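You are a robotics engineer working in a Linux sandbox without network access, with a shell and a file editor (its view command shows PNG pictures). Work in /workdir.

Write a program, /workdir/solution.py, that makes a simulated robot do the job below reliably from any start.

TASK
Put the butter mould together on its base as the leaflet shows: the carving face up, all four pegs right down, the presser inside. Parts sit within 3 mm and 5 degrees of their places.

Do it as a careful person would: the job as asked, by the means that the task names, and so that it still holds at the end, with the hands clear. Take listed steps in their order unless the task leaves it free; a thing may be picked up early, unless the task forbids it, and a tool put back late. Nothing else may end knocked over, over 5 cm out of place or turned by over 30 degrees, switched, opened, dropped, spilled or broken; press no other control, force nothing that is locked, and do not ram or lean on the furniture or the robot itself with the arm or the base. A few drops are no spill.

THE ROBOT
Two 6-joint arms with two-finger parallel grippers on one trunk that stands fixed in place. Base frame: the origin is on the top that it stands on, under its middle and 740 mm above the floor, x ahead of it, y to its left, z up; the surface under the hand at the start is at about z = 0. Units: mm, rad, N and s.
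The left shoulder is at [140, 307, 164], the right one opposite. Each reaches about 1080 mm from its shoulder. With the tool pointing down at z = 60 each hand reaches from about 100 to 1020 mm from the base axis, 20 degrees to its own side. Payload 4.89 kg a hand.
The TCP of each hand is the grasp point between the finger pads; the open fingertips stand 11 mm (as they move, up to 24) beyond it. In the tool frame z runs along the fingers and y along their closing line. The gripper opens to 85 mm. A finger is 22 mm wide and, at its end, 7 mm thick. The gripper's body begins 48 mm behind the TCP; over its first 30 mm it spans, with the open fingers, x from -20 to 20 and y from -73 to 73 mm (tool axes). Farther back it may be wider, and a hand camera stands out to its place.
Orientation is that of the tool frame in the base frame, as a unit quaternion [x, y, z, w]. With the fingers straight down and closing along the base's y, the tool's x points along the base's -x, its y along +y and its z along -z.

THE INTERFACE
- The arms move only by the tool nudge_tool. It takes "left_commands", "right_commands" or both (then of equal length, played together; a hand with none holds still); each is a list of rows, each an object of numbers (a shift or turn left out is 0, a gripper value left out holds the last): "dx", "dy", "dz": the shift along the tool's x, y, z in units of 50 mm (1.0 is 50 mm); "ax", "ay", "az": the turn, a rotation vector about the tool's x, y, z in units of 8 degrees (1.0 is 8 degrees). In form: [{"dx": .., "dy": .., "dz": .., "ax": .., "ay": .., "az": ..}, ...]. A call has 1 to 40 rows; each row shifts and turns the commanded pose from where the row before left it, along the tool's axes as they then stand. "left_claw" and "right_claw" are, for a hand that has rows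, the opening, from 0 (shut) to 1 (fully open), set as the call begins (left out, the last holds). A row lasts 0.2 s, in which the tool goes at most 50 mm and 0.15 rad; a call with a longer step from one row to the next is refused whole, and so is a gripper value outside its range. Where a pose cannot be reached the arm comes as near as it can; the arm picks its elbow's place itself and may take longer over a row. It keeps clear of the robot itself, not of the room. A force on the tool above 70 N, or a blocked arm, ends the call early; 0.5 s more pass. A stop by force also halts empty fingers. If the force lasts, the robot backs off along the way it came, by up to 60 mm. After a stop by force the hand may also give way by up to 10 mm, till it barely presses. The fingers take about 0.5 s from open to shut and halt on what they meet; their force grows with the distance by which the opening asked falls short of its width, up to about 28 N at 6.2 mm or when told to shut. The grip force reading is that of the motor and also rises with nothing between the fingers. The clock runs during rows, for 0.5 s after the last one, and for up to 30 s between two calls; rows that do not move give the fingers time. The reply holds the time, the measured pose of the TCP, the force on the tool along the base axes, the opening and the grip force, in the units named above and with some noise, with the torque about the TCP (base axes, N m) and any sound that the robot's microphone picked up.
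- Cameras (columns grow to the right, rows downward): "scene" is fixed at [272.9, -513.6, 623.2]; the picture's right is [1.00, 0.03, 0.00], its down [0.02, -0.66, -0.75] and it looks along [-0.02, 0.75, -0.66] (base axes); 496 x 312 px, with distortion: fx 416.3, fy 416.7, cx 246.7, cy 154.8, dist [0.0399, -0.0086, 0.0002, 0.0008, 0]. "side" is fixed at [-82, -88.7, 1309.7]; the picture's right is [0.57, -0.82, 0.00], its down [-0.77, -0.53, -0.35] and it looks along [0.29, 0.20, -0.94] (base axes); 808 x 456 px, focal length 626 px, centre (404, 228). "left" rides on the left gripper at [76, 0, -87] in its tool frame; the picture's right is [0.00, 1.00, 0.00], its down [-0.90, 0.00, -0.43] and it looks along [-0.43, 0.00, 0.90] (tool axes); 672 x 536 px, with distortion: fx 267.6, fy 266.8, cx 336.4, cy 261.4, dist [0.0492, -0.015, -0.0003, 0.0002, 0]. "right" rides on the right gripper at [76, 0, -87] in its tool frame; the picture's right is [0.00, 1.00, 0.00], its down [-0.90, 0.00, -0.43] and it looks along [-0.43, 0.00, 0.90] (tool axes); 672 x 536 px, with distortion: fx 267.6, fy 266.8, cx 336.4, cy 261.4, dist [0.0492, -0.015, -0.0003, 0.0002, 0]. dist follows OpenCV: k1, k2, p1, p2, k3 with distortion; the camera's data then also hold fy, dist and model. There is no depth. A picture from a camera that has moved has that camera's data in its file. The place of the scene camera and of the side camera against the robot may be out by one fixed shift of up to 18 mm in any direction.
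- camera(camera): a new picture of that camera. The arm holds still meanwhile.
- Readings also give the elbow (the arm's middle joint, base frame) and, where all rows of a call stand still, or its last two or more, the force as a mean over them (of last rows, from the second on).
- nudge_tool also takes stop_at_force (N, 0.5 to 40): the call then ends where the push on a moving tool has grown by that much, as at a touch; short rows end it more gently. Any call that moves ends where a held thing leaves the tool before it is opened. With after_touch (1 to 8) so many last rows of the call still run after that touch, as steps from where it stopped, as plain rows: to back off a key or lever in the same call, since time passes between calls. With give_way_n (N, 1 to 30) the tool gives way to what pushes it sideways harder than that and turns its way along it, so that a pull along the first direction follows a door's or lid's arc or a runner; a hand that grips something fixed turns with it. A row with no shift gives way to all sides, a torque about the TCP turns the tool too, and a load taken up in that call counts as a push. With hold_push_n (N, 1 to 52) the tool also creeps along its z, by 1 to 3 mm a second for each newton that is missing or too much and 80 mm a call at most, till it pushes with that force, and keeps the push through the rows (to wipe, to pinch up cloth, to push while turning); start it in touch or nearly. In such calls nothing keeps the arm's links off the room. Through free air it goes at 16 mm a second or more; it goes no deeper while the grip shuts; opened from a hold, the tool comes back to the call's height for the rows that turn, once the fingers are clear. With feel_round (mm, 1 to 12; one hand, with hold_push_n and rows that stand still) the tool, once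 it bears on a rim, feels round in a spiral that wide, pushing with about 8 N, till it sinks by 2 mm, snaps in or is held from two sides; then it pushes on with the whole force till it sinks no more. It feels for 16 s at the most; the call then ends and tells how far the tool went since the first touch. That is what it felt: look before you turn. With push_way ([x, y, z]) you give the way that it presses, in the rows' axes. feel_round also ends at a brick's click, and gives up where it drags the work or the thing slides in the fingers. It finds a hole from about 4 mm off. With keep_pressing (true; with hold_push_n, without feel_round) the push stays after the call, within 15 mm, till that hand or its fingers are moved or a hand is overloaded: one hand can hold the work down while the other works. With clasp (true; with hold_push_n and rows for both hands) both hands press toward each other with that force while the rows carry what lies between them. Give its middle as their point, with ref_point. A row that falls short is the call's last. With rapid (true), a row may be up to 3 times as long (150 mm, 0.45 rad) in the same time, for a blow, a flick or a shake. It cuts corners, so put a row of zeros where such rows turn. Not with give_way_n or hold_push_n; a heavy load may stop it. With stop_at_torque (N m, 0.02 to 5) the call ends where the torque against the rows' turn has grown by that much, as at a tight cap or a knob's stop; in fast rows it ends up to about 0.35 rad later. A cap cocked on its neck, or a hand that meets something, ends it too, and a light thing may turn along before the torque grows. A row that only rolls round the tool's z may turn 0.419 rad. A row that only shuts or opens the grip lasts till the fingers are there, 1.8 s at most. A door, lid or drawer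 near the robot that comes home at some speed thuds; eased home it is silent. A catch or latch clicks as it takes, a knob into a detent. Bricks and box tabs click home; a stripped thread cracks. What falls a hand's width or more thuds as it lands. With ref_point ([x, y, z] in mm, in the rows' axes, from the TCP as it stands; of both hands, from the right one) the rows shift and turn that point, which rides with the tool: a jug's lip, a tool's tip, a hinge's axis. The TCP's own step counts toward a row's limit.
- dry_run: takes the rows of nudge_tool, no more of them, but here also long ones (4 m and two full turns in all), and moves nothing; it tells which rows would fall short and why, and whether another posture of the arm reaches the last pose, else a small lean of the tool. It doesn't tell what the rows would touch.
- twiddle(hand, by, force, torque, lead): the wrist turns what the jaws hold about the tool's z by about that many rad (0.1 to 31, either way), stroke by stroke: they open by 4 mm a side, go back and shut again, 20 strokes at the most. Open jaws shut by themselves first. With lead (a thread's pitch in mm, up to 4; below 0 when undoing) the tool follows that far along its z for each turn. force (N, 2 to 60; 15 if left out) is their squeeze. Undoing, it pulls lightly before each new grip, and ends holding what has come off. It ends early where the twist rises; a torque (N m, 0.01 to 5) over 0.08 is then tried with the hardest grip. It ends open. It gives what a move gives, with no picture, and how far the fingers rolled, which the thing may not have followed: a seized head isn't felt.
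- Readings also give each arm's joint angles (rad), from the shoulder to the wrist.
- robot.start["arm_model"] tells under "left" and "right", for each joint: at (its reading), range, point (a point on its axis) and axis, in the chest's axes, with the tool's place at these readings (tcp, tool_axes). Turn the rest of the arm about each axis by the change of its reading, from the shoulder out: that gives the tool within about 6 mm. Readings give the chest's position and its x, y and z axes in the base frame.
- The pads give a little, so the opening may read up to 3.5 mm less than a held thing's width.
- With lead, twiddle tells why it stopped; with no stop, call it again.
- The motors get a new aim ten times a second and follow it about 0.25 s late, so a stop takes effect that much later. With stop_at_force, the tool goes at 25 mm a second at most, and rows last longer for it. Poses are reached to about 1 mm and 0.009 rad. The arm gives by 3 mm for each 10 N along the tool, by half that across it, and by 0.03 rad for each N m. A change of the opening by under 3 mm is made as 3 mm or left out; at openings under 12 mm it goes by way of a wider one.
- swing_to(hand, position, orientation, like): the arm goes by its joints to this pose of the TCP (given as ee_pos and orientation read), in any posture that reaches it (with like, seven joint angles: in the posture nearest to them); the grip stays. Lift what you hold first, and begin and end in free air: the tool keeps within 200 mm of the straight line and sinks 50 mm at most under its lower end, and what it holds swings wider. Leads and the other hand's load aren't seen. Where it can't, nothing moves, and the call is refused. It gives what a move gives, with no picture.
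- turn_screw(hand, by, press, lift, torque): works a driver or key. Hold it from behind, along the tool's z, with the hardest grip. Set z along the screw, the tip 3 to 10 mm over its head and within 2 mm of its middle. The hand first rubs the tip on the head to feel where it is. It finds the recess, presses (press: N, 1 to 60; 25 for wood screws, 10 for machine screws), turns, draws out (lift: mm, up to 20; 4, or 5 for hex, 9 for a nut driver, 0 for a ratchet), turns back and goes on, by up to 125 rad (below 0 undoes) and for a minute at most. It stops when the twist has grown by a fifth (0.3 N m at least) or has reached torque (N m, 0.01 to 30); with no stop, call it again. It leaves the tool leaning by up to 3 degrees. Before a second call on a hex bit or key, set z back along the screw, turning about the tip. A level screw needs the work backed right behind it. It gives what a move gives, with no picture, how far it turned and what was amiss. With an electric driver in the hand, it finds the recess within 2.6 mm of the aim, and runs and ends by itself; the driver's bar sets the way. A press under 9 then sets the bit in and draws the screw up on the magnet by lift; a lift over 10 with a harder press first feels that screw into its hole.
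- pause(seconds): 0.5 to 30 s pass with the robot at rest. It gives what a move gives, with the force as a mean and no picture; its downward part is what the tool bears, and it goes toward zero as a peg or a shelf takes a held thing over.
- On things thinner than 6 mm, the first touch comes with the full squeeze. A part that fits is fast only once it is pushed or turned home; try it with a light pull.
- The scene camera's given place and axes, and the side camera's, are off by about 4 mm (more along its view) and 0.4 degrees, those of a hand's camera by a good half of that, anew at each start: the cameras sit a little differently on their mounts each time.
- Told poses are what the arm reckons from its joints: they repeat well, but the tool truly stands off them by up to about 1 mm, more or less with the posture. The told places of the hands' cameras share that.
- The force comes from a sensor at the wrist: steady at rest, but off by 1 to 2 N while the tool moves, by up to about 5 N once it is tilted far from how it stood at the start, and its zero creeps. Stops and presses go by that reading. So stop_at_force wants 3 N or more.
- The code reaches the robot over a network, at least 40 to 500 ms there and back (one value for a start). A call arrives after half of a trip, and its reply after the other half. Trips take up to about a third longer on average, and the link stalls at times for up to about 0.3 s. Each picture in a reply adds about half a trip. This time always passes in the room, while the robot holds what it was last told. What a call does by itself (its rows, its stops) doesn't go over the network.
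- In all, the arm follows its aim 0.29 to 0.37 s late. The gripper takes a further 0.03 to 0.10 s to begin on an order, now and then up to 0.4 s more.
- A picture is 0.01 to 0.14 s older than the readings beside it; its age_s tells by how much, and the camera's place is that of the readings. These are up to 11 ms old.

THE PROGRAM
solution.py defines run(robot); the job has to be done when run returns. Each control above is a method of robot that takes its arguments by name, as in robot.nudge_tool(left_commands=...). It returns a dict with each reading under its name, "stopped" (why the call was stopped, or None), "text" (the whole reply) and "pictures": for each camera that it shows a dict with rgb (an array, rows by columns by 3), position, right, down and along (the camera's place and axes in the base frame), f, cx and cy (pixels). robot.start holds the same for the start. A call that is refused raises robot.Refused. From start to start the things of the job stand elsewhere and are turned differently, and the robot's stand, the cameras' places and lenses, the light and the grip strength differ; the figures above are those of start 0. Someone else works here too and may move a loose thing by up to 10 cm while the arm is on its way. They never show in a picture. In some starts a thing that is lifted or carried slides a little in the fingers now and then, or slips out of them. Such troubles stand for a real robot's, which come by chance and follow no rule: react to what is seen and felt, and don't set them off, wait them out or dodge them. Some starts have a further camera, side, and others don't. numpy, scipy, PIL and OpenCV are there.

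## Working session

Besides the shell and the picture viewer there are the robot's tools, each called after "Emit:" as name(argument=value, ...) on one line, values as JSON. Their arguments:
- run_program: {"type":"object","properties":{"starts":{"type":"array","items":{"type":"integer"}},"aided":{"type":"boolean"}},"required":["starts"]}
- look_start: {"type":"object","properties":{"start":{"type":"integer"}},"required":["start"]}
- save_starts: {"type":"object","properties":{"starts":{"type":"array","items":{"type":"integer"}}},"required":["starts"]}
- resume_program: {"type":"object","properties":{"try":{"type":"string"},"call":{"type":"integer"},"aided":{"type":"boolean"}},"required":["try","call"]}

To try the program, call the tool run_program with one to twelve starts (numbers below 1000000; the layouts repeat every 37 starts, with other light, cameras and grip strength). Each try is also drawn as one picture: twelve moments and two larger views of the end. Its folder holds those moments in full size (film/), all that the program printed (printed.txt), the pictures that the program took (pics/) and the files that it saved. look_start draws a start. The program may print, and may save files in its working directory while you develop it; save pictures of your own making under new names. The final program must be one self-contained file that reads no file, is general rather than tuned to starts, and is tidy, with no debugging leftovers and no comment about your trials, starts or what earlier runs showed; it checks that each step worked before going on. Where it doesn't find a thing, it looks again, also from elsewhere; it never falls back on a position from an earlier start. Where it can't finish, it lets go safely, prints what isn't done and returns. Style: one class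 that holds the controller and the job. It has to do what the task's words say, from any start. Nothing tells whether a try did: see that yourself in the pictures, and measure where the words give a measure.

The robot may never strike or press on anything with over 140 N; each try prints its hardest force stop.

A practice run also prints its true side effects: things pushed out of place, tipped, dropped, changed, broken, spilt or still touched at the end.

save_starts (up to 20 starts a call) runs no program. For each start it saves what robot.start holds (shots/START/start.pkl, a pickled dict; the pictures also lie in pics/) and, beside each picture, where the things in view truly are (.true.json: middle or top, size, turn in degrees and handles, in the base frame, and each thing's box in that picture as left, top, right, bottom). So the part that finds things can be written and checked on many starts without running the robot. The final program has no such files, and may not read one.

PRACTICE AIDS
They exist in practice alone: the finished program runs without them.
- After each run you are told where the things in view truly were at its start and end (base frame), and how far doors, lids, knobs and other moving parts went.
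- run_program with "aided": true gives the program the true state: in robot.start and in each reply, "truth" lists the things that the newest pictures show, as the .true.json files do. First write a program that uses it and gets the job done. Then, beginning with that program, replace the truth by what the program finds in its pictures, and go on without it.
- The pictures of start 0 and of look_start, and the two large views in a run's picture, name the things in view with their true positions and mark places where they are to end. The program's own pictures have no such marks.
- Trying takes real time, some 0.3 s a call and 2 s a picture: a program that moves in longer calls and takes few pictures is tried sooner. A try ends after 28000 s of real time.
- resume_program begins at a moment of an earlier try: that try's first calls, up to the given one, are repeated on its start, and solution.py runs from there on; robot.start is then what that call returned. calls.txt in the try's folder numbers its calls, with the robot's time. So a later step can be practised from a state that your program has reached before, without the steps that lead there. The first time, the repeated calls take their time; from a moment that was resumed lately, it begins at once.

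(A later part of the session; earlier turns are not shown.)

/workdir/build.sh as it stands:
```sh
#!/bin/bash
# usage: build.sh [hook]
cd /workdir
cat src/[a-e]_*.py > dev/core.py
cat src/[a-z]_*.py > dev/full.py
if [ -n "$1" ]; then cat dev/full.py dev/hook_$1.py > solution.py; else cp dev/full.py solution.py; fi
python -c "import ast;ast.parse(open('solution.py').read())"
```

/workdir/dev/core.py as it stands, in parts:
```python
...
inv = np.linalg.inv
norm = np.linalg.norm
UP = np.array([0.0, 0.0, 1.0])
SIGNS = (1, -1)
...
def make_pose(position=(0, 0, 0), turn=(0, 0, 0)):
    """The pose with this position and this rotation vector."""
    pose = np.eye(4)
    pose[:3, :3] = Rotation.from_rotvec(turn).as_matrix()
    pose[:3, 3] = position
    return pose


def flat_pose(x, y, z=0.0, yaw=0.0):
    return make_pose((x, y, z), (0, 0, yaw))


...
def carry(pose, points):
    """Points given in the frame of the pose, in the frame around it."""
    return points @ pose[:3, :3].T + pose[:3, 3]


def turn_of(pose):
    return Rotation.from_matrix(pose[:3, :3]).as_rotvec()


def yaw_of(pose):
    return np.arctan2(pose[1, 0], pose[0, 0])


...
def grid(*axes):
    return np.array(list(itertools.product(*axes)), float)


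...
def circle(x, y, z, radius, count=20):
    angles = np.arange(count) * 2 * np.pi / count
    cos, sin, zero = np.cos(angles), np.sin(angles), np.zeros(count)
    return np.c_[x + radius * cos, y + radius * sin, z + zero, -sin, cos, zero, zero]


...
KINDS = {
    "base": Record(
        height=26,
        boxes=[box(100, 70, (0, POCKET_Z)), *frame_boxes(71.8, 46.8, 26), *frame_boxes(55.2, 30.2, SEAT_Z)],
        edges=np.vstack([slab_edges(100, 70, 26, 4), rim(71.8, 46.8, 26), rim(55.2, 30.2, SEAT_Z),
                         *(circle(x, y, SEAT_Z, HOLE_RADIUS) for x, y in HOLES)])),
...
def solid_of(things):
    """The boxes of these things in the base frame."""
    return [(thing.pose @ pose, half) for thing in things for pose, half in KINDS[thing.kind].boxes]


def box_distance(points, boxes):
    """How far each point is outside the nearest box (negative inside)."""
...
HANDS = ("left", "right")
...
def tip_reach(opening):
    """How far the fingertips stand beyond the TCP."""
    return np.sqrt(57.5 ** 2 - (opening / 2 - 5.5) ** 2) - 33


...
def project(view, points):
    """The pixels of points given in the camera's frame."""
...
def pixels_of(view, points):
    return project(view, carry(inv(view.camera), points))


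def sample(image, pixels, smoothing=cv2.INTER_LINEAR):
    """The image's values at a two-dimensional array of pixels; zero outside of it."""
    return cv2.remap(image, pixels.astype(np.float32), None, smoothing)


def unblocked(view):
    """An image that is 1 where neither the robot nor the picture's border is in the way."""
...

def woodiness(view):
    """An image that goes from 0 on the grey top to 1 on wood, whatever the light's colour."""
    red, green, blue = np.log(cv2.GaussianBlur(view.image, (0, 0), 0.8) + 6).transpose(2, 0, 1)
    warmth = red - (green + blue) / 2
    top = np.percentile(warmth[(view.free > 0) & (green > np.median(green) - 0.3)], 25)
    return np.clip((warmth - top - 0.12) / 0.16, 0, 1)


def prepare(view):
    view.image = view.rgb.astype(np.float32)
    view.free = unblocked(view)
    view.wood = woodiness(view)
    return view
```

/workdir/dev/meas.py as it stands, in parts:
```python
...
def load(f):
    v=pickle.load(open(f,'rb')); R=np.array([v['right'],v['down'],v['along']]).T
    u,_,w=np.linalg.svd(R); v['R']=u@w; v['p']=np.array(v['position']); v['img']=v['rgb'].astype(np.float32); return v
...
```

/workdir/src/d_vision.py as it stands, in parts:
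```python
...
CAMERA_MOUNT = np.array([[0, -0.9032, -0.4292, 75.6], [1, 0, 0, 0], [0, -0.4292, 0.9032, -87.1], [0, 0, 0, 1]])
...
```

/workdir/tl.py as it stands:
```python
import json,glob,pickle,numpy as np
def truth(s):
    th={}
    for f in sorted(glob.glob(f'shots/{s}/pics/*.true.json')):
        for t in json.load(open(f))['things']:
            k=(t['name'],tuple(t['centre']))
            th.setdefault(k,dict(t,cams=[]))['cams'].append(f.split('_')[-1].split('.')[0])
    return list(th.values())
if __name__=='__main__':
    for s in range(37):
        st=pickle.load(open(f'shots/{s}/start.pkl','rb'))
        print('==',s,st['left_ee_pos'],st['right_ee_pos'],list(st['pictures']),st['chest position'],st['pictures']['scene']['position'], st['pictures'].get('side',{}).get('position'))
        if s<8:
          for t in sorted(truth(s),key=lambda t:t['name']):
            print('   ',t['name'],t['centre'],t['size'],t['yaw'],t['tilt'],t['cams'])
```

View /workdir/a.jpg

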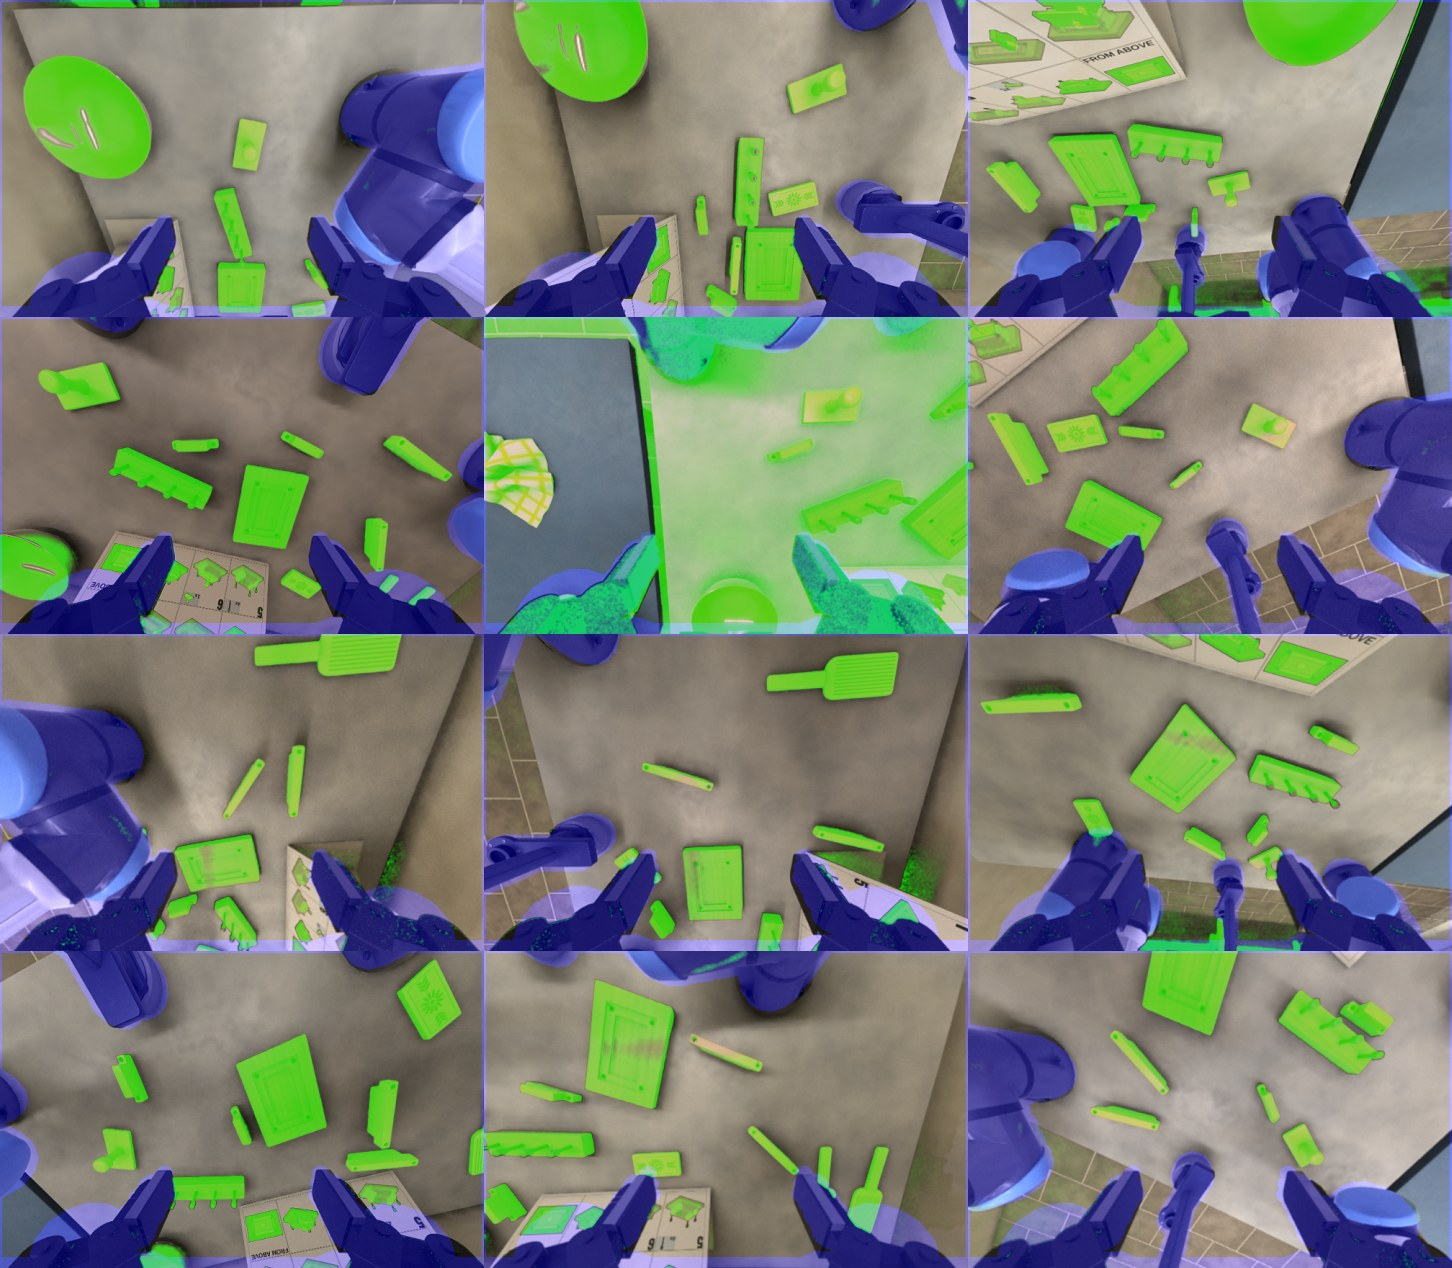

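```bash
cd /workdir; python - <<'EOF'
s=open('src/d_vision.py').read()
a=s.index('def woodiness'); 
s=s[:a]+'''def woodiness(view):
    """An image that goes from 0 on the grey top to 1 on wood, whatever the light's colour."""
    red, green, blue = np.log(cv2.GaussianBlur(view.image, (0, 0), 0.8) + 6).transpose(2, 0, 1)
    warmth = red - (green + blue) / 2
    spots = pixels_of(view, grid(np.arange(0, 520, 15), np.arange(-540, 541, 15), [0]))[None]
    on_top = sample(warmth, spots)[sample(view.free, spots) > 0.99]
    grey = np.percentile(on_top if len(on_top) > 50 else warmth, 30)
    return np.clip((warmth - grey - 0.10) / 0.14, 0, 1)


def prepare(view):
    view.image = view.rgb.astype(np.float32)
    view.free = unblocked(view)
    view.wood = woodiness(view)
    view.contrast = 0.03 * np.median(view.image[:300]) + 1
    return view


def hidden(eye, points, boxes, growth):
    """Which points lie behind or inside one of the boxes, these grown by so much."""
    covered = np.zeros(len(points), bool)
    for pose, half in boxes:
        start = (eye - pose[:3, 3]) @ pose[:3, :3]
        rays = (points - eye) @ pose[:3, :3] + 1e-9
        near, far = (-half - growth - start) / rays, (half + growth - start) / rays
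        enter, leave = np.minimum(near, far).max(1), np.maximum(near, far).min(1)
        covered |= (enter < leave) & (enter < 1) & (leave > 0)
    return covered


def visible_edges(view, kind, seen, boxes):
    """Edge points of a part with this pose in the camera's frame: their places on the part,
    their pixels and their normals in the picture."""
    edges = KINDS[kind].edges
    eye = inv(seen)[:3, 3]
    apart = max(norm(eye[:2]), 1e-3)
    toward = np.r_[eye[:2] / apart, 0]
    radius = edges[:, 6:]
    cosine = np.minimum(np.abs(radius) / apart, 1)
    points = edges[:, :3] + np.abs(radius) * cosine * toward + radius * np.sqrt(1 - cosine ** 2) * np.cross(UP, toward)
    inside = carry(seen, points)
    pixels = project(view, inside)
    tangents = project(view, carry(seen, points + 0.1 * edges[:, 3:6])) - pixels
    lengths = norm(tangents, axis=1)
    keep = (sample(view.free, pixels[None])[0] > 0.99) & (cosine[:, 0] < 0.7) & (inside[:, 2] > 30)
    keep &= lengths * inside[:, 2] > 0.025 * view.focal[0]
    keep &= ~hidden(eye, points, KINDS[kind].boxes, -0.2)
    keep &= ~hidden(view.camera[:3, 3], carry(view.camera, inside), boxes, 1.0)
    return points[keep], pixels[keep], (tangents[:, ::-1] * [1, -1])[keep] / lengths[keep, None]


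def find_edges(view, pixels, normals, reach):
    """How far along its normal each pixel has an edge of the picture, and a weight from 0 to 1."""
    steps = np.arange(-reach - 2.5, reach + 2.51, 0.33)
    tangents = normals[:, ::-1] * [1, -1]
    profiles = sum(sample(view.image, (pixels + shift * tangents)[:, None] + steps[:, None] * normals[:, None],
                          cv2.INTER_CUBIC) for shift in (-1, 0, 1))
    slope = norm(gaussian_filter1d(profiles, 1.6 + reach / 5, axis=1, order=1), axis=2)
    before, middle, after = slope[:, :-2], slope[:, 1:-1], slope[:, 2:]
    steps = steps[1:-1]
    peaks = middle * (middle > before) * (middle >= after) * (np.abs(steps) <= reach) * np.exp(-(steps / reach) ** 2)
    best = np.arange(len(pixels)), peaks.argmax(1)
    bend = np.minimum(before[best] - 2 * middle[best] + after[best], -1e-6)
    offsets = steps[best[1]] + 0.165 * (before[best] - after[best]) / bend
    weights = np.clip(middle[best] / view.contrast / 3 - 0.25, 0, 1) * (peaks[best] > 0)
    return np.where(weights > 0, offsets, 0), weights


def fit_edges(views, kind, placing, spreads, boxes, reaches):
    """The numbers for which placing(numbers, view), a part's pose in the camera's frame, best fits
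    the pictures; also the share of the edges that agree and how many points were in sight."""
    numbers = np.zeros(len(spreads))
    agreement = count = 0
    for reach in reaches:
        rows = []
        for view in views:
            points, pixels, normals = visible_edges(view, kind, placing(numbers, view), boxes)
            if len(points) >= 8:
                slopes = [((project(view, carry(placing(numbers + step, view), points)) - pixels) * normals).sum(1)
                          for step in 1e-4 * np.eye(len(numbers))]
                rows.append(np.c_[(*find_edges(view, pixels, normals, reach), 1e4 * np.array(slopes).T)])
        if not rows:
            break
        rows = np.vstack(rows)
        offsets, weights, slopes = rows[:, 0], rows[:, 1], rows[:, 2:]
        stiffness, change = 1 / np.square(spreads), np.zeros(len(numbers))
        for scale in reach * np.array([1.0, 0.6, 0.4, 0.3]):
            trust = weights / (1 + ((offsets - slopes @ change) / scale) ** 2) / max(1.0, reach / 2) ** 2
            change = np.linalg.solve(slopes.T * trust @ slopes + np.diag(stiffness),
                                     slopes.T @ (trust * offsets) - stiffness * numbers)
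        numbers += change
        agreement, count = np.mean((weights > 0.15) & (np.abs(offsets - slopes @ change) < 0.8)), len(rows)
    return numbers, agreement, count


STANDING = np.array([15, 15, 0.5, 0.003, 0.003, 0.15])
COARSE, FINE = (8, 6, 4, 3, 2, 1.5), (4, 2.5, 1.5, 1.2)


def fit_thing(views, kind, guess, others, spreads=STANDING, reaches=FINE, pivot=None):
    """A thing of this kind fitted to the pictures; the spreads are in the frame of the pivot."""
    pivot = guess if pivot is None else pivot
    lever = inv(pivot) @ guess

    def pose_for(numbers):
        return pivot @ make_pose(numbers[:3], numbers[3:]) @ lever

    numbers, agreement, count = fit_edges(
        views, kind, lambda numbers, view: inv(view.camera) @ pose_for(numbers), spreads, solid_of(others), reaches)
    return Record(kind=kind, pose=pose_for(numbers), agreement=agreement, count=count)

'''
open('src/d_vision.py','w').write(s)
EOF
cat > src/e_search.py <<'EOF'

# ---------------------------------------------------------------------------------------------
# Finding things: the space that is wood from all sides is matched against each kind's shape

CELL = 3.0
MAP_X, MAP_Y = np.arange(-110, 720, CELL), np.arange(-680, 680, CELL)
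LAYERS = (4.0, 22.0, 48.0, 72.0)


def wood_map(views):
    """For each layer above the table, how surely each cell is wood as seen from all sides."""
    cells = np.stack([*np.meshgrid(MAP_X, MAP_Y, indexing="ij"), np.zeros((len(MAP_X), len(MAP_Y)))], -1)
    layers = []
    for height in LAYERS:
        wood, sight = 0, 0
        for view in views:
            pixels = pixels_of(view, cells + height * UP)
            free = sample(view.free, pixels)
            wood, sight = wood + free * sample(view.wood, pixels), sight + free
        layers.append((wood / np.maximum(sight, 1)) ** 3)
    return np.array(layers, np.float32)


def stencil(boxes):
    """Weights over the map's layers: positive inside the boxes, negative in a band round them."""
    size = max(norm(pose[:2, 3]) + norm(half[:2]) for pose, half in boxes) + 10
    axis = CELL * np.arange(-int(size / CELL), int(size / CELL) + 1)
    plane = np.stack([*np.meshgrid(axis, axis, indexing="ij"), np.zeros((len(axis), len(axis)))], -1)
    distance = np.array([box_distance(plane + height * UP, boxes) for height in LAYERS])
    inside = (distance < -1).astype(np.float32)
    band = ((distance > 2) & (distance < 10) & inside.any((1, 2), keepdims=True)).astype(np.float32)
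    weights = inside / np.maximum(inside.sum((1, 2), keepdims=True), 1)
    weights -= band / np.maximum(band.sum((1, 2), keepdims=True), 1)
    return weights / inside.any((1, 2)).sum()


def likely_poses(wood, kind, stance, count):
    """The best matching poses of a kind that rests in this stance, with their scores."""
    best, yaws = np.full(wood.shape[1:], -1.0), np.zeros(wood.shape[1:])
    for yaw in np.radians(np.arange(0, 180, 5)):
        placed = flat_pose(0, 0, 0, yaw) @ stance
        weights = stencil([(placed @ pose, half) for pose, half in KINDS[kind].boxes])
        score = sum(cv2.filter2D(layer, -1, weight, borderType=cv2.BORDER_CONSTANT)
                    for layer, weight in zip(wood, weights) if weight.any())
        yaws[score > best] = yaw
        best = np.maximum(best, score)
    found = []
    for _ in range(count):
        i, j = np.unravel_index(best.argmax(), best.shape)
        found.append((best[i, j], flat_pose(MAP_X[i], MAP_Y[j], 0, yaws[i, j]) @ stance))
        best[max(i - 8, 0):i + 9, max(j - 8, 0):j + 9] = -1
    return found


def erase(wood, thing):
    plane = np.stack([*np.meshgrid(MAP_X, MAP_Y, indexing="ij"), np.zeros(wood.shape[1:])], -1)
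    near = norm(plane[..., :2] - thing.pose[:2, 3], axis=-1) < 260
    for layer, height in zip(wood, LAYERS):
        layer[near] *= box_distance(plane[near] + height * UP, solid_of([thing])) > 3

EOF
./build.sh survey
cat > dev/common.py <<'EOF'
import sys,pickle,time,glob,re; sys.path[:0]=['.','dev']
from core import *
from tl import truth
np.set_printoptions(suppress=True,linewidth=200,precision=2)
NAMES={'mould base':'base','carved plate':'plate','end board':'end board','side board':'side board','corner peg':'peg','butter presser':'presser','peg block':'peg block','leaflet':'leaflet'}
def true_things(s):
    out=[]
    for t in truth(s%37):
        if t['name'] in NAMES:
            T=flat_pose(*t['centre'][:2],t['foot_top_z'][0],np.radians(t['yaw']))
            if t['name']=='leaflet': T=T@flat_pose(0,-96.5)
            out.append(Record(kind=NAMES[t['name']],pose=T))
    if not any(t.kind=='peg block' for t in out):
        P=[t.pose for t in out if t.kind=='peg']; c=np.mean([p[:2,3] for p in P],0); out.append(Record(kind='peg block',pose=flat_pose(*c,0,yaw_of(P[0]))))
    return out
def err(T,kind,TT):
    return min((round(float(norm(T[:2,3]-t.pose[:2,3])),1),round(float((np.degrees(yaw_of(T)-yaw_of(t.pose))+90)%180-90),1)) for t in TT if t.kind==kind)
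def surveys(pat='runs/0[01][09]_*/views.pkl'):
    for f in sorted(glob.glob(pat)):
        yield int(re.search(r'start(\d+)',f).group(1)),[prepare(v) for v in pickle.load(open(f,'rb'))]
EOF
cat > dev/t4.py <<'EOF'
from common import *
for s,V in list(surveys())[:6]:
    TT=true_things(s); t=time.time(); W=wood_map(V); print('==',s,time.time()-t)
    cv2.imwrite('a.png',np.vstack([np.hstack(W[:2,::-1,::-1]),np.hstack(W[2:,::-1,::-1])])*255)
    known=[]
    for kind in('base','peg block','presser','plate','side board','side board','end board','end board'):
        t=time.time(); C=likely_poses(W,kind,np.eye(4),3); t1=time.time()
        F=[fit_thing(V,kind,T,known,reaches=FINE) for sc,T in C]
        print(kind,' | '.join('%.2f %s a%.2f n%d'%(sc,err(f.pose,kind,TT),f.agreement,f.count) for (sc,T),f in zip(C,F)),'%.1f %.1f'%(t1-t,time.time()-t1))
        b=max(zip(C,F),key=lambda a:a[0][0]+a[1].agreement)[1]; known.append(b); erase(W,b)
EOF
python dev/t4.py
```

```text
== 0 0.27576231956481934
base 0.62 (1.6, 0.3) a0.63 n6189 | 0.32 (635.4, -28.0) a0.11 n3015 | 0.32 (230.3, -79.4) a0.21 n7226 1.5 0.6
peg block 0.80 (1.5, -0.3) a0.50 n2535 | 0.63 (30.4, -0.2) a0.36 n2526 | 0.63 (27.4, -0.3) a0.35 n2544 0.5 0.3
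presser 0.53 (1.2, -3.1) a0.55 n1824 | 0.43 (300.1, -20.4) a0.13 n915 | 0.43 (333.7, -11.0) a0.08 n1067 1.1 0.2
plate 0.92 (2.7, -0.1) a0.65 n1306 | 0.60 (29.9, -0.2) a0.43 n1128 | 0.58 (22.7, 0.4) a0.37 n1430 0.3 0.2
side board 0.67 (2.7, 0.2) a0.59 n1935 | 0.67 (226.5, 3.0) a0.35 n1524 | 0.62 (3.0, 0.6) a0.71 n1260 0.7 0.3
side board 0.67 (2.7, 0.2) a0.59 n1935 | 0.67 (226.5, 3.0) a0.35 n1524 | 0.59 (379.5, 79.8) a0.28 n2318 0.8 0.3
end board 0.85 (2.4, 0.1) a0.65 n1517 | 0.78 (0.8, 0.1) a0.54 n2274 | 0.46 (32.1, 0.9) a0.23 n1685 0.8 0.3
end board 0.78 (0.8, 0.1) a0.54 n2274 | 0.45 (26.4, 2.0) a0.21 n2346 | 0.42 (28.6, -0.9) a0.21 n1980 0.8 0.4
== 11 0.29015111923217773
base 0.60 (0.8, 0.2) a0.53 n5710 | 0.34 (29.7, 0.4) a0.29 n5196 | 0.33 (28.0, 0.1) a0.33 n5996 1.5 0.6
peg block 0.76 (1.9, -0.5) a0.36 n1769 | 0.60 (28.7, -0.8) a0.33 n1912 | 0.59 (24.8, -0.7) a0.36 n1648 0.5 0.3
presser 0.53 (3.4, -28.2) a0.21 n1270 | 0.43 (493.8, -37.4) a0.16 n1965 | 0.41 (462.2, 81.4) a0.12 n1982 1.2 0.3
plate 0.88 (1.7, 0.1) a0.55 n2022 | 0.77 (769.6, -4.8) a0.10 n286 | 0.64 (588.7, -64.6) a0.24 n594 0.3 0.2
side board 0.65 (0.7, -0.1) a0.40 n2901 | 0.64 (1.5, -2.7) a0.33 n2852 | 0.55 (96.1, -13.7) a0.20 n3007 0.7 0.4
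side board 0.64 (1.5, -2.7) a0.33 n2852 | 0.55 (96.1, -13.7) a0.20 n3007 | 0.52 (23.8, 2.0) a0.22 n2858 0.7 0.4
end board 0.73 (0.8, -0.4) a0.42 n2547 | 0.54 (4.6, -1.0) a0.41 n696 | 0.41 (24.4, -0.3) a0.20 n2533 0.7 0.3
end board 0.54 (4.6, -1.0) a0.41 n696 | 0.36 (161.5, 74.0) a0.10 n409 | 0.36 (119.7, -79.5) a0.22 n996 0.7 0.2
== 2 0.24550986289978027
base 0.62 (0.5, -0.3) a0.62 n6714 | 0.45 (684.0, 12.6) a0.11 n1656 | 0.34 (28.7, 0.1) a0.35 n6655 1.4 0.5
peg block 0.86 (1.1, 0.4) a0.54 n2164 | 0.70 (23.7, 0.4) a0.43 n2097 | 0.69 (26.0, 0.3) a0.42 n2229 0.5 0.3
presser 0.44 (337.4, 72.8) a0.29 n1063 | 0.43 (578.4, -42.7) a0.08 n1625 | 0.42 (497.3, -39.3) a0.11 n1808 1.1 0.2
plate 0.91 (4.1, -0.3) a0.67 n1190 | 0.64 (547.2, 8.5) a0.51 n284 | 0.55 (24.4, -0.3) a0.44 n1373 0.3 0.2
side board 0.83 (2.6, -0.2) a0.64 n2365 | 0.77 (0.7, 0.2) a0.65 n2956 | 0.65 (32.1, 0.2) a0.36 n2281 0.7 0.3
side board 0.77 (0.7, 0.2) a0.65 n2956 | 0.62 (110.3, -43.9) a0.35 n2999 | 0.56 (27.7, 0.1) a0.41 n2916 0.7 0.4
end board 0.81 (0.6, -0.3) a0.65 n2481 | 0.43 (452.9, -4.1) a0.09 n552 | 0.40 (33.2, -1.1) a0.29 n2516 0.7 0.3
end board 0.43 (452.9, -4.1) a0.09 n552 | 0.39 (511.0, 38.0) a0.56 n701 | 0.38 (494.5, 77.3) a0.13 n134 0.7 0.2
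== 1 0.28016161918640137
base 0.65 (1.3, 0.6) a0.65 n6758 | 0.40 (601.5, 3.0) a0.06 n1892 | 0.38 (27.2, 0.7) a0.38 n6938 1.4 0.5
peg block 0.86 (0.3, 0.8) a0.73 n2350 | 0.69 (26.3, 0.8) a0.51 n2305 | 0.69 (28.5, 0.5) a0.50 n2410 0.5 0.3
presser 0.55 (2.2, 0.7) a0.76 n1451 | 0.44 (400.7, -61.8) a0.13 n1288 | 0.42 (416.3, -57.2) a0.08 n1784 1.1 0.3
plate 0.93 (3.8, 0.1) a0.65 n1462 | 0.61 (585.8, 26.2) a0.37 n212 | 0.55 (533.1, -12.9) a0.55 n463 0.3 0.2
side board 0.67 (2.9, 0.6) a0.58 n1970 | 0.66 (569.4, -34.8) a0.36 n1739 | 0.62 (2.5, 0.3) a0.58 n1773 0.7 0.3
side board 0.66 (569.4, -34.8) a0.36 n1739 | 0.62 (2.5, 0.3) a0.58 n1773 | 0.62 (386.2, -80.7) a0.26 n2579 0.7 0.3
end board 0.82 (2.3, 0.1) a0.64 n1478 | 0.80 (1.4, 1.2) a0.57 n2281 | 0.53 (31.5, 0.6) a0.29 n1355 0.7 0.3
end board 0.80 (1.4, 1.2) a0.57 n2281 | 0.47 (762.7, -48.5) a0.10 n449 | 0.42 (733.6, -44.0) a0.08 n483 0.7 0.3
== 14 0.2619919776916504
base 0.60 (2.5, 0.1) a0.62 n6168 | 0.34 (38.2, -87.6) a0.23 n6306 | 0.34 (640.2, 69.8) a0.09 n2936 1.4 0.5
peg block 0.89 (1.5, -0.8) a0.55 n2341 | 0.73 (26.5, -0.3) a0.40 n2277 | 0.72 (25.1, -0.7) a0.41 n2282 0.4 0.3
presser 0.52 (1.9, -0.3) a0.73 n1470 | 0.47 (466.7, 66.1) a0.31 n1254 | 0.46 (427.7, 65.7) a0.37 n1260 1.1 0.3
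plate 0.93 (2.7, 0.5) a0.74 n1945 | 0.57 (27.7, 0.2) a0.48 n1919 | 0.54 (28.6, 0.7) a0.54 n1680 0.3 0.3
side board 0.80 (1.6, -0.5) a0.61 n2659 | 0.73 (3.5, 1.7) a0.38 n1512 | 0.65 (149.5, 7.6) a0.29 n3040 0.7 0.3
side board 0.73 (3.5, 1.7) a0.38 n1512 | 0.65 (149.5, 7.6) a0.29 n3040 | 0.58 (17.8, -0.4) a0.25 n1346 0.7 0.3
end board 0.80 (1.5, -0.8) a0.65 n2506 | 0.75 (1.6, 1.3) a0.55 n2031 | 0.50 (22.0, 0.8) a0.26 n2450 0.7 0.4
end board 0.75 (1.6, 1.3) a0.55 n2031 | 0.36 (28.8, 1.7) a0.15 n2019 | 0.34 (29.8, 2.1) a0.18 n1886 0.7 0.3
== 17 0.27926111221313477
base 0.61 (3.5, 0.6) a0.46 n6404 | 0.33 (31.4, 0.5) a0.27 n6460 | 0.31 (251.5, 77.8) a0.17 n6921 1.4 0.6
peg block 0.80 (1.9, -0.2) a0.46 n2439 | 0.64 (25.7, -0.3) a0.35 n2396 | 0.63 (25.0, -0.4) a0.36 n2414 0.4 0.3
presser 0.47 (1.7, -5.2) a0.40 n1845 | 0.46 (283.2, -15.0) a0.17 n1763 | 0.39 (399.7, -8.3) a0.04 n1307 1.1 0.3
plate 0.88 (2.8, 0.4) a0.50 n1630 | 0.57 (480.1, 60.5) a0.34 n214 | 0.55 (27.5, 0.5) a0.35 n1494 0.3 0.2
side board 0.64 (3.2, 0.3) a0.44 n1889 | 0.64 (3.0, 1.7) a0.37 n1883 | 0.58 (132.2, 86.4) a0.24 n2700 0.7 0.3
side board 0.64 (3.0, 1.7) a0.37 n1883 | 0.58 (132.2, 86.4) a0.24 n2700 | 0.50 (22.6, -3.7) a0.21 n1656 0.7 0.4
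end board 0.76 (4.0, -0.0) a0.47 n2289 | 0.68 (2.0, 0.5) a0.39 n2048 | 0.46 (28.1, -1.4) a0.20 n2361 0.7 0.3
end board 0.68 (2.0, 0.5) a0.39 n2048 | 0.40 (672.0, -80.8) a0.15 n530 | 0.40 (606.4, -54.1) a0.43 n207 0.7 0.2[ WARN:0@5.404] global loadsave.cpp:1063 imwrite_ Unsupported depth image for selected encoder is fallbacked to CV_8U.
```

View /workdir/a.png

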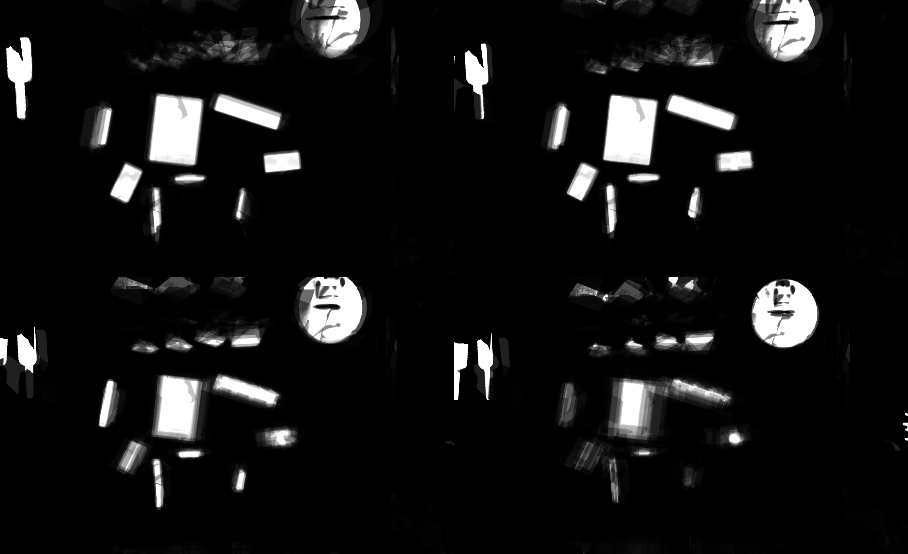

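```bash
cd /workdir; python - <<'EOF'
s=open('src/d_vision.py').read()
a=s.index('def visible_edges'); b=s.index('def find_edges'); c=s.index('def fit_edges')
s=s[:a]+'''def visible_edges(view, kind, pose, boxes):
    """The edge points in sight of a part at this pose: in the camera's frame, as pixels, and
    their normals in the picture."""
    edges = KINDS[kind].edges
    seen = inv(view.camera) @ pose
    eye = inv(seen)[:3, 3]
    apart = max(norm(eye[:2]), 1e-3)
    toward = np.r_[eye[:2] / apart, 0]
    radius = edges[:, 6:]
    cosine = np.minimum(np.abs(radius) / apart, 1)
    own = edges[:, :3] + np.abs(radius) * cosine * toward + radius * np.sqrt(1 - cosine ** 2) * np.cross(UP, toward)
    points = carry(seen, own)
    pixels = project(view, points)
    tangents = project(view, carry(seen, own + 0.1 * edges[:, 3:6])) - pixels
    lengths = norm(tangents, axis=1)
    keep = (sample(view.free, pixels[None])[0] > 0.99) & (cosine[:, 0] < 0.7) & (points[:, 2] > 30)
    keep &= lengths * points[:, 2] > 0.025 * view.focal[0]
    keep[keep] = ~hidden(eye, own[keep], KINDS[kind].boxes, -0.2)
    keep[keep] = ~hidden(view.camera[:3, 3], carry(pose, own[keep]), boxes, 1.0)
    return points[keep], pixels[keep], (tangents[:, ::-1] * [1, -1])[keep] / lengths[keep, None]


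'''+s[b:c]+'''def edge_rows(view, kind, pose, pivot, boxes, reach):
    """For each edge point in sight: its offset in pixels, its weight, and how the point moves
    with a step of the part about the pivot and with a step of the camera."""
    points, pixels, normals = visible_edges(view, kind, pose, boxes)
    if len(points) < 8:
        return np.zeros((0, 14))
    slope = np.stack([((project(view, points + step) - pixels) * normals).sum(1) * 100 for step in np.eye(3) / 100], 1)
    pivot = inv(view.camera) @ pivot
    return np.c_[(*find_edges(view, pixels, normals, reach),
                  slope @ pivot[:3, :3], np.cross(points - pivot[:3, 3], slope) @ pivot[:3, :3],
                  -slope, -np.cross(points, slope))]


STANDING = np.array([15, 15, 0.5, 0.003, 0.003, 0.15])
MOUNT_SPREAD = np.array([2.5, 2.5, 2.5, 0.006, 0.006, 0.006])
COARSE, FINE = (8, 6, 4, 3, 2, 1.5), (4, 2.5, 1.5, 1.2)


def fit_things(views, things, others, spreads=STANDING, reaches=FINE, pivot=None, mounts=None):
    """Copies of the things, moved so that their edges fit the pictures, each with the share of its
    edges that agree and the number in sight. The spreads say how far they may move about the pivot
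    (else about their own origins). Where mounts are given, those of the cameras are fitted too."""
    steps = np.zeros((len(things) + len(HANDS), 6))
    stiffness = 1 / np.square(np.r_[np.tile(spreads, len(things)), MOUNT_SPREAD, MOUNT_SPREAD])
    pivots = [thing.pose if pivot is None else pivot for thing in things]
    fitted = [Record(**{**vars(thing), "agreement": 0.0, "count": 0}) for thing in things]
    for reach in reaches:
        blocks, owners = [], []
        for index, thing in enumerate(fitted):
            boxes = solid_of([other for other in (*fitted, *others) if other is not thing])
            centre = thing.pose @ inv(things[index].pose) @ pivots[index]
            for view in views:
                rows = edge_rows(view, thing.kind, thing.pose, centre, boxes, reach)
                block = np.zeros((len(rows), len(steps), 6))
                block[:, index] = rows[:, 2:8]
                block[:, len(things) + HANDS.index(view.hand)] = rows[:, 8:] * (mounts is not None)
                blocks.append(np.c_[rows[:, :2], block.reshape(len(rows), steps.size)])
                owners += [index] * len(rows)
        table = np.vstack(blocks)
        offsets, weights, slopes = table[:, 0], table[:, 1], table[:, 2:]
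        change = np.zeros(steps.size)
        for scale in reach * np.array([1.0, 0.6, 0.4, 0.3]):
            trust = weights / (1 + ((offsets - slopes @ change) / scale) ** 2) / max(1.0, reach / 2) ** 2
            change = np.linalg.solve(slopes.T * trust @ slopes + np.diag(stiffness),
                                     slopes.T @ (trust * offsets) - stiffness * steps.ravel())
        steps += change.reshape(-1, 6)
        agrees = (weights > 0.15) & (np.abs(offsets - slopes @ change) < 0.8)
        for index, (thing, step, centre) in enumerate(zip(fitted, steps, pivots)):
            thing.pose = centre @ make_pose(step[:3], step[3:]) @ inv(centre) @ things[index].pose
            thing.count = owners.count(index)
            thing.agreement = agrees[np.equal(owners, index)].sum() / (thing.count + 10)
        if mounts is not None:
            for hand, step in zip(HANDS, steps[len(things):]):
                mounts[hand] = CAMERA_MOUNT @ make_pose(step[:3], step[3:])
            for view in views:
                view.camera = view.tool @ mounts[view.hand]
    return fitted

'''
s=s.replace('''    steps = np.zeros((len(things) + len(HANDS), 6))
''','''    steps = np.zeros((len(things) + len(HANDS), 6))
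    if mounts is not None:
        errors = [inv(CAMERA_MOUNT) @ mounts[hand] for hand in HANDS]
        steps[len(things):] = [np.r_[error[:3, 3], turn_of(error)] for error in errors]
''')
open('src/d_vision.py','w').write(s)
EOF
./build.sh survey
cat > dev/t5.py <<'EOF'
from common import *
def show(M): return ' '.join(str(np.r_[(inv(CAMERA_MOUNT)@M[h])[:3,3],np.degrees(turn_of(inv(CAMERA_MOUNT)@M[h]))]) for h in HANDS)
for s,V in list(surveys()):
    TT=true_things(s); M={h:CAMERA_MOUNT.copy() for h in HANDS}; t=time.time()
    big=[t for t in TT if t.kind in('base','peg block')]
    F=fit_things(V,big,[],mounts=M,reaches=(5,3,2,1.5)); print('==',s,show(M))
    F=fit_things(V,F+[t for t in TT if t.kind not in('base','peg block','leaflet')],[t for t in TT if t.kind=='leaflet'],mounts=M); print('  ',s,show(M),'%.1f'%(time.time()-t))
    print('    ',' '.join('%s %.1f z%.1f a%.2f|'%(f.kind[:5],err(f.pose,f.kind,TT)[0],f.pose[2,3],f.agreement) for f in F[:10]))
EOF
python dev/t5.py
```

```text
== 0 [ 2.13 -1.   -3.23 -0.18 -0.17  0.19] [-1.23  2.28 -2.23  0.21 -0.21 -0.23]
   0 [ 2.21 -0.43 -3.45 -0.12 -0.17  0.2 ] [-1.27  2.13 -2.51  0.18 -0.21 -0.23] 1.8
     base 0.5 z0.5 a0.96| peg b 0.7 z0.4 a0.90| plate 1.6 z0.1 a0.89| end b 0.5 z0.6 a0.93| side  0.4 z-0.1 a0.95| end b 1.0 z0.5 a0.89| side  0.9 z-0.2 a0.94| peg 0.2 z8.0 a0.95| peg 0.3 z8.0 a0.96| peg 1.0 z8.0 a0.96|
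== 11 [ 0.38  6.28 -0.29  0.09  0.01  0.03] [-1.28  4.26 -7.63  0.1  -0.12  0.03]
   11 [ 0.33  5.99 -0.42  0.07  0.02  0.02] [-2.33  3.78 -8.4   0.01  0.    0.03] 1.8
     base 1.0 z0.7 a0.84| peg b 1.4 z1.2 a0.87| plate 0.5 z1.0 a0.89| end b 1.9 z1.2 a0.84| side  1.5 z1.3 a0.84| end b 2.3 z0.2 a0.84| side  1.4 z1.0 a0.86| peg 0.9 z8.0 a0.87| peg 1.1 z8.0 a0.92| peg 1.3 z8.0 a0.84|
== 2 [ 1.77 -0.16  3.88 -0.21 -0.25 -0.11] [ 0.89  0.33 -0.67  0.11  0.07 -0.04]
   2 [ 1.47 -0.29  3.83 -0.23 -0.22 -0.1 ] [ 0.89  0.22 -1.02  0.09  0.06 -0.  ] 1.8
     base 1.0 z0.6 a0.90| peg b 0.4 z0.4 a0.91| plate 1.6 z0.0 a0.90| end b 1.0 z0.3 a0.92| side  0.4 z0.3 a0.92| end b 0.5 z0.3 a0.90| side  0.7 z0.6 a0.93| peg 0.6 z8.0 a0.93| peg 0.3 z8.0 a0.91| peg 0.5 z8.0 a0.93|
== 1 [-1.02 -0.6   2.72 -0.17  0.15  0.24] [-0.8  -0.18 -2.58 -0.08  0.16  0.4 ]
   1 [-1.43 -0.4   2.68 -0.15  0.2   0.26] [ 0.51  0.1  -2.66 -0.05  0.01  0.37] 1.7
     base 0.7 z0.4 a0.92| peg b 0.3 z0.2 a0.94| plate 0.9 z0.3 a0.90| end b 0.4 z0.1 a0.89| side  0.6 z0.4 a0.90| end b 0.8 z-0.2 a0.91| side  1.0 z0.5 a0.90| peg 0.6 z8.0 a0.93| peg 0.3 z8.0 a0.93| peg 0.7 z8.0 a0.93|
== 14 [ 0.31 -1.26 -0.07  0.11 -0.    0.24] [ 0.61  0.69  0.44 -0.08 -0.01 -0.19]
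   14 [ 0.4  -1.02 -0.86  0.11 -0.    0.25] [ 0.38  0.77  0.44 -0.08  0.02 -0.21] 1.8
     base 1.2 z0.3 a0.89| peg b 1.2 z0.2 a0.92| plate 1.7 z-0.0 a0.90| end b 0.6 z-0.0 a0.90| side  1.0 z-0.1 a0.90| end b 0.3 z-0.1 a0.90| side  1.4 z-0.5 a0.90| peg 1.2 z8.0 a0.95| peg 1.0 z8.0 a0.94| peg 1.2 z8.0 a0.91|
== 17 [ 1.14 -1.05 -2.66  0.39  0.15 -0.1 ] [ 1.24 -0.08 -2.48 -0.26  0.28 -0.14]
   17 [ 1.23 -0.5  -2.93  0.44  0.14 -0.08] [ 1.32  0.22 -2.7  -0.22  0.27 -0.14] 1.8
     base 1.0 z0.3 a0.93| peg b 0.4 z-0.1 a0.95| plate 1.3 z-0.1 a0.91| end b 0.8 z0.2 a0.88| side  0.9 z0.3 a0.93| end b 1.2 z0.2 a0.89| side  1.5 z0.1 a0.96| peg 0.9 z8.0 a0.94| peg 0.4 z8.0 a0.96| peg 1.3 z8.0 a0.93|
== 21 [-0.02  0.21 -0.02  0.19 -0.    0.14] [-0.94  0.12  1.46  0.32  0.29 -0.14]
   21 [ 0.12  0.3  -0.5   0.18 -0.02  0.19] [-0.47  0.25  1.13  0.32  0.24 -0.16] 1.8
     base 1.2 z0.3 a0.89| peg b 1.3 z-0.6 a0.94| plate 1.2 z0.5 a0.92| end b 1.6 z-0.6 a0.87| side  0.7 z0.6 a0.85| end b 1.5 z-0.0 a0.84| side  0.5 z0.0 a0.83| peg 1.4 z8.0 a0.92| peg 1.9 z8.0 a0.92| peg 1.5 z8.0 a0.91|
== 25 [-0.24 -1.64  1.42 -0.02 -0.07  0.18] [ 0.55 -0.53 -0.74  0.2  -0.2  -0.03]
   25 [-0.25 -1.4   1.36 -0.   -0.07  0.15] [ 0.14 -0.78 -1.01  0.17 -0.16 -0.04] 1.6
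     base 1.5 z-0.6 a0.93| peg b 0.9 z-0.4 a0.93| plate 2.4 z-0.5 a0.86| end b 1.5 z-0.1 a0.90| side  1.0 z-1.3 a0.95| end b 0.8 z-0.1 a0.89| side  1.3 z-1.1 a0.93| peg 0.8 z8.0 a0.97| peg 1.1 z8.0 a0.96| peg 0.8 z8.0 a0.91|
== 26 [-0.48 -1.92  0.11  0.09 -0.28 -0.27] [-0.63  0.81 -1.4  -0.02  0.06 -0.21]
   26 [-0.7  -1.74 -0.03  0.11 -0.26 -0.27] [-0.8   0.69 -1.4  -0.04  0.07 -0.22] 1.6
     base 1.6 z0.5 a0.92| peg b 1.4 z0.7 a0.95| plate 0.4 z0.5 a0.91| end b 1.1 z0.5 a0.93| side  1.4 z0.5 a0.91| end b 0.5 z0.3 a0.88| side  0.5 z0.6 a0.96| peg 0.5 z8.0 a0.96| peg 1.3 z8.0 a0.94| peg 1.2 z8.0 a0.90|
== 30 [-1.56 -0.5   0.59 -0.07  0.03  0.09] [-2.14 -0.45 -2.37  0.15  0.32  0.29]
   30 [-1.49 -0.2  -0.13 -0.05  0.03  0.09] [-1.72 -0.03 -2.58  0.19  0.28  0.28] 1.6
     base 0.9 z0.0 a0.92| peg b 1.4 z-0.2 a0.91| plate 0.8 z-0.6 a0.89| end b 0.4 z-0.2 a0.88| side  1.1 z-0.5 a0.87| end b 0.2 z-0.3 a0.88| side  1.0 z-0.1 a0.87| peg 1.0 z8.0 a0.94| peg 1.0 z8.0 a0.89| peg 0.6 z8.0 a0.92|
== 31 [ 2.74  0.56 -1.22  0.   -0.08 -0.09] [-0.54 -2.26  0.94 -0.02  0.02  0.31]
   31 [ 1.92 -0.5  -1.15 -0.11 -0.   -0.07] [-0.04 -1.07  0.61  0.12 -0.02  0.22] 1.5
     base 1.0 z0.2 a0.91| peg b 1.9 z-0.0 a0.96| plate 0.8 z0.0 a0.89| end b 0.8 z-0.2 a0.88| side  1.0 z0.5 a0.90| end b 0.8 z-0.1 a0.90| side  1.9 z-0.0 a0.84| peg 1.6 z8.0 a0.95| peg 1.8 z8.0 a0.96| peg 2.0 z8.0 a0.92|
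== 33 [-0.56 -2.4  -4.44 -0.07  0.16 -0.06] [-0.67  0.89 -0.95  0.13 -0.22  0.14]
   33 [-0.57 -1.72 -4.6  -0.    0.16 -0.05] [-0.73  0.73 -1.25  0.11 -0.22  0.13] 1.6
     base 0.6 z0.2 a0.90| peg b 1.0 z-0.7 a0.91| plate 0.7 z-0.0 a0.90| end b 1.1 z-0.3 a0.89| side  1.7 z-0.1 a0.85| end b 0.8 z-0.6 a0.87| side  0.4 z-0.3 a0.87| peg 1.2 z8.0 a0.91| peg 0.8 z8.0 a0.89| peg 1.2 z8.0 a0.94|
== 36 [-1.03  0.21  2.23  0.09  0.06  0.27] [ 1.94  0.1   0.75 -0.07 -0.02  0.05]
   36 [-1.08  0.5   2.01  0.12  0.07  0.28] [ 2.    0.23  0.59 -0.05 -0.04  0.06] 1.6
     base 0.5 z0.7 a0.95| peg b 0.5 z0.5 a0.97| plate 0.7 z-0.0 a0.90| end b 0.6 z0.5 a0.95| side  0.4 z0.3 a0.96| end b 0.1 z0.5 a0.95| side  0.3 z0.4 a0.96| peg 0.6 z8.0 a0.97| peg 0.3 z8.0 a0.95| peg 0.4 z8.0 a0.96|
== 8 [ 1.45 -0.46  2.13  0.27 -0.05  0.02] [ 0.6   0.53  0.26 -0.14 -0.    0.37]
   8 [ 1.2  -1.21  1.61  0.17 -0.03  0.04] [ 0.61  0.68 -0.01 -0.13 -0.01  0.38] 1.7
     base 0.8 z0.7 a0.87| peg b 1.1 z-0.4 a0.86| plate 0.8 z-0.0 a0.87| end b 0.5 z-0.6 a0.84| side  0.7 z0.9 a0.84| end b 0.5 z-0.0 a0.88| side  0.7 z0.8 a0.83| peg 1.1 z8.0 a0.92| peg 1.0 z8.0 a0.91| peg 1.0 z8.0 a0.90|
== 9 [-2.03 -0.27  5.85 -0.16 -0.01  0.04] [-0.2   1.42  0.58  0.02 -0.18  0.14]
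   9 [-2.19 -0.34  5.42 -0.19  0.01  0.06] [-0.12  1.44  0.54  0.02 -0.19  0.14] 1.6
     base 1.4 z0.2 a0.91| peg b 1.5 z0.4 a0.89| plate 1.3 z-0.4 a0.87| end b 1.0 z0.5 a0.89| side  0.3 z-0.6 a0.86| end b 0.8 z0.4 a0.86| side  1.6 z-0.1 a0.91| peg 1.2 z8.0 a0.95| peg 1.2 z8.0 a0.92| peg 1.4 z8.0 a0.88|
```

```bash
cd /workdir; cat > dev/t6.py <<'EOF'
from common import *
ims=[]
for s,V in list(surveys()):
    if s not in (11,0,9,33): continue
    TT=true_things(s); M={h:CAMERA_MOUNT.copy() for h in HANDS}; t=time.time()
    F=fit_things(V,[t for t in TT if t.kind not in('leaflet',)],[t for t in TT if t.kind=='leaflet'],mounts=M,reaches=COARSE)
    row=[]
    for v in (V[7],V[1]):
        S=5; x0,y0=200,270; im=cv2.resize(np.clip(v.image[y0:y0+110,x0:x0+280,::-1]*1.8,0,255).astype(np.uint8),None,fx=3,fy=3,interpolation=cv2.INTER_CUBIC)
        w=v.opening; tip=tip_reach(w)
        for Mo,col in((M[v.hand],(0,255,0)),(CAMERA_MOUNT,(0,0,255))):
          for sg in SIGNS:
            P=np.array([(x,sg*(w/2+dy),z) for x in(11,-11) for dy,z in((0,tip),(7,tip),(0,tip-37.5))])
            for a in project(v,carry(inv(Mo),P)): cv2.circle(im,tuple(np.round(((a-[x0,y0]+.5)*3-.5)*16).astype(int)),30,col,-1,cv2.LINE_AA,4)
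        cv2.putText(im,str(s)+v.hand,(300,30),0,.8,(255,0,0),2); row.append(im)
    ims.append(np.hstack(row))
cv2.imwrite('a.jpg',np.vstack(ims),[1,90])
EOF
python dev/t6.py
```

```text
(no output)
```

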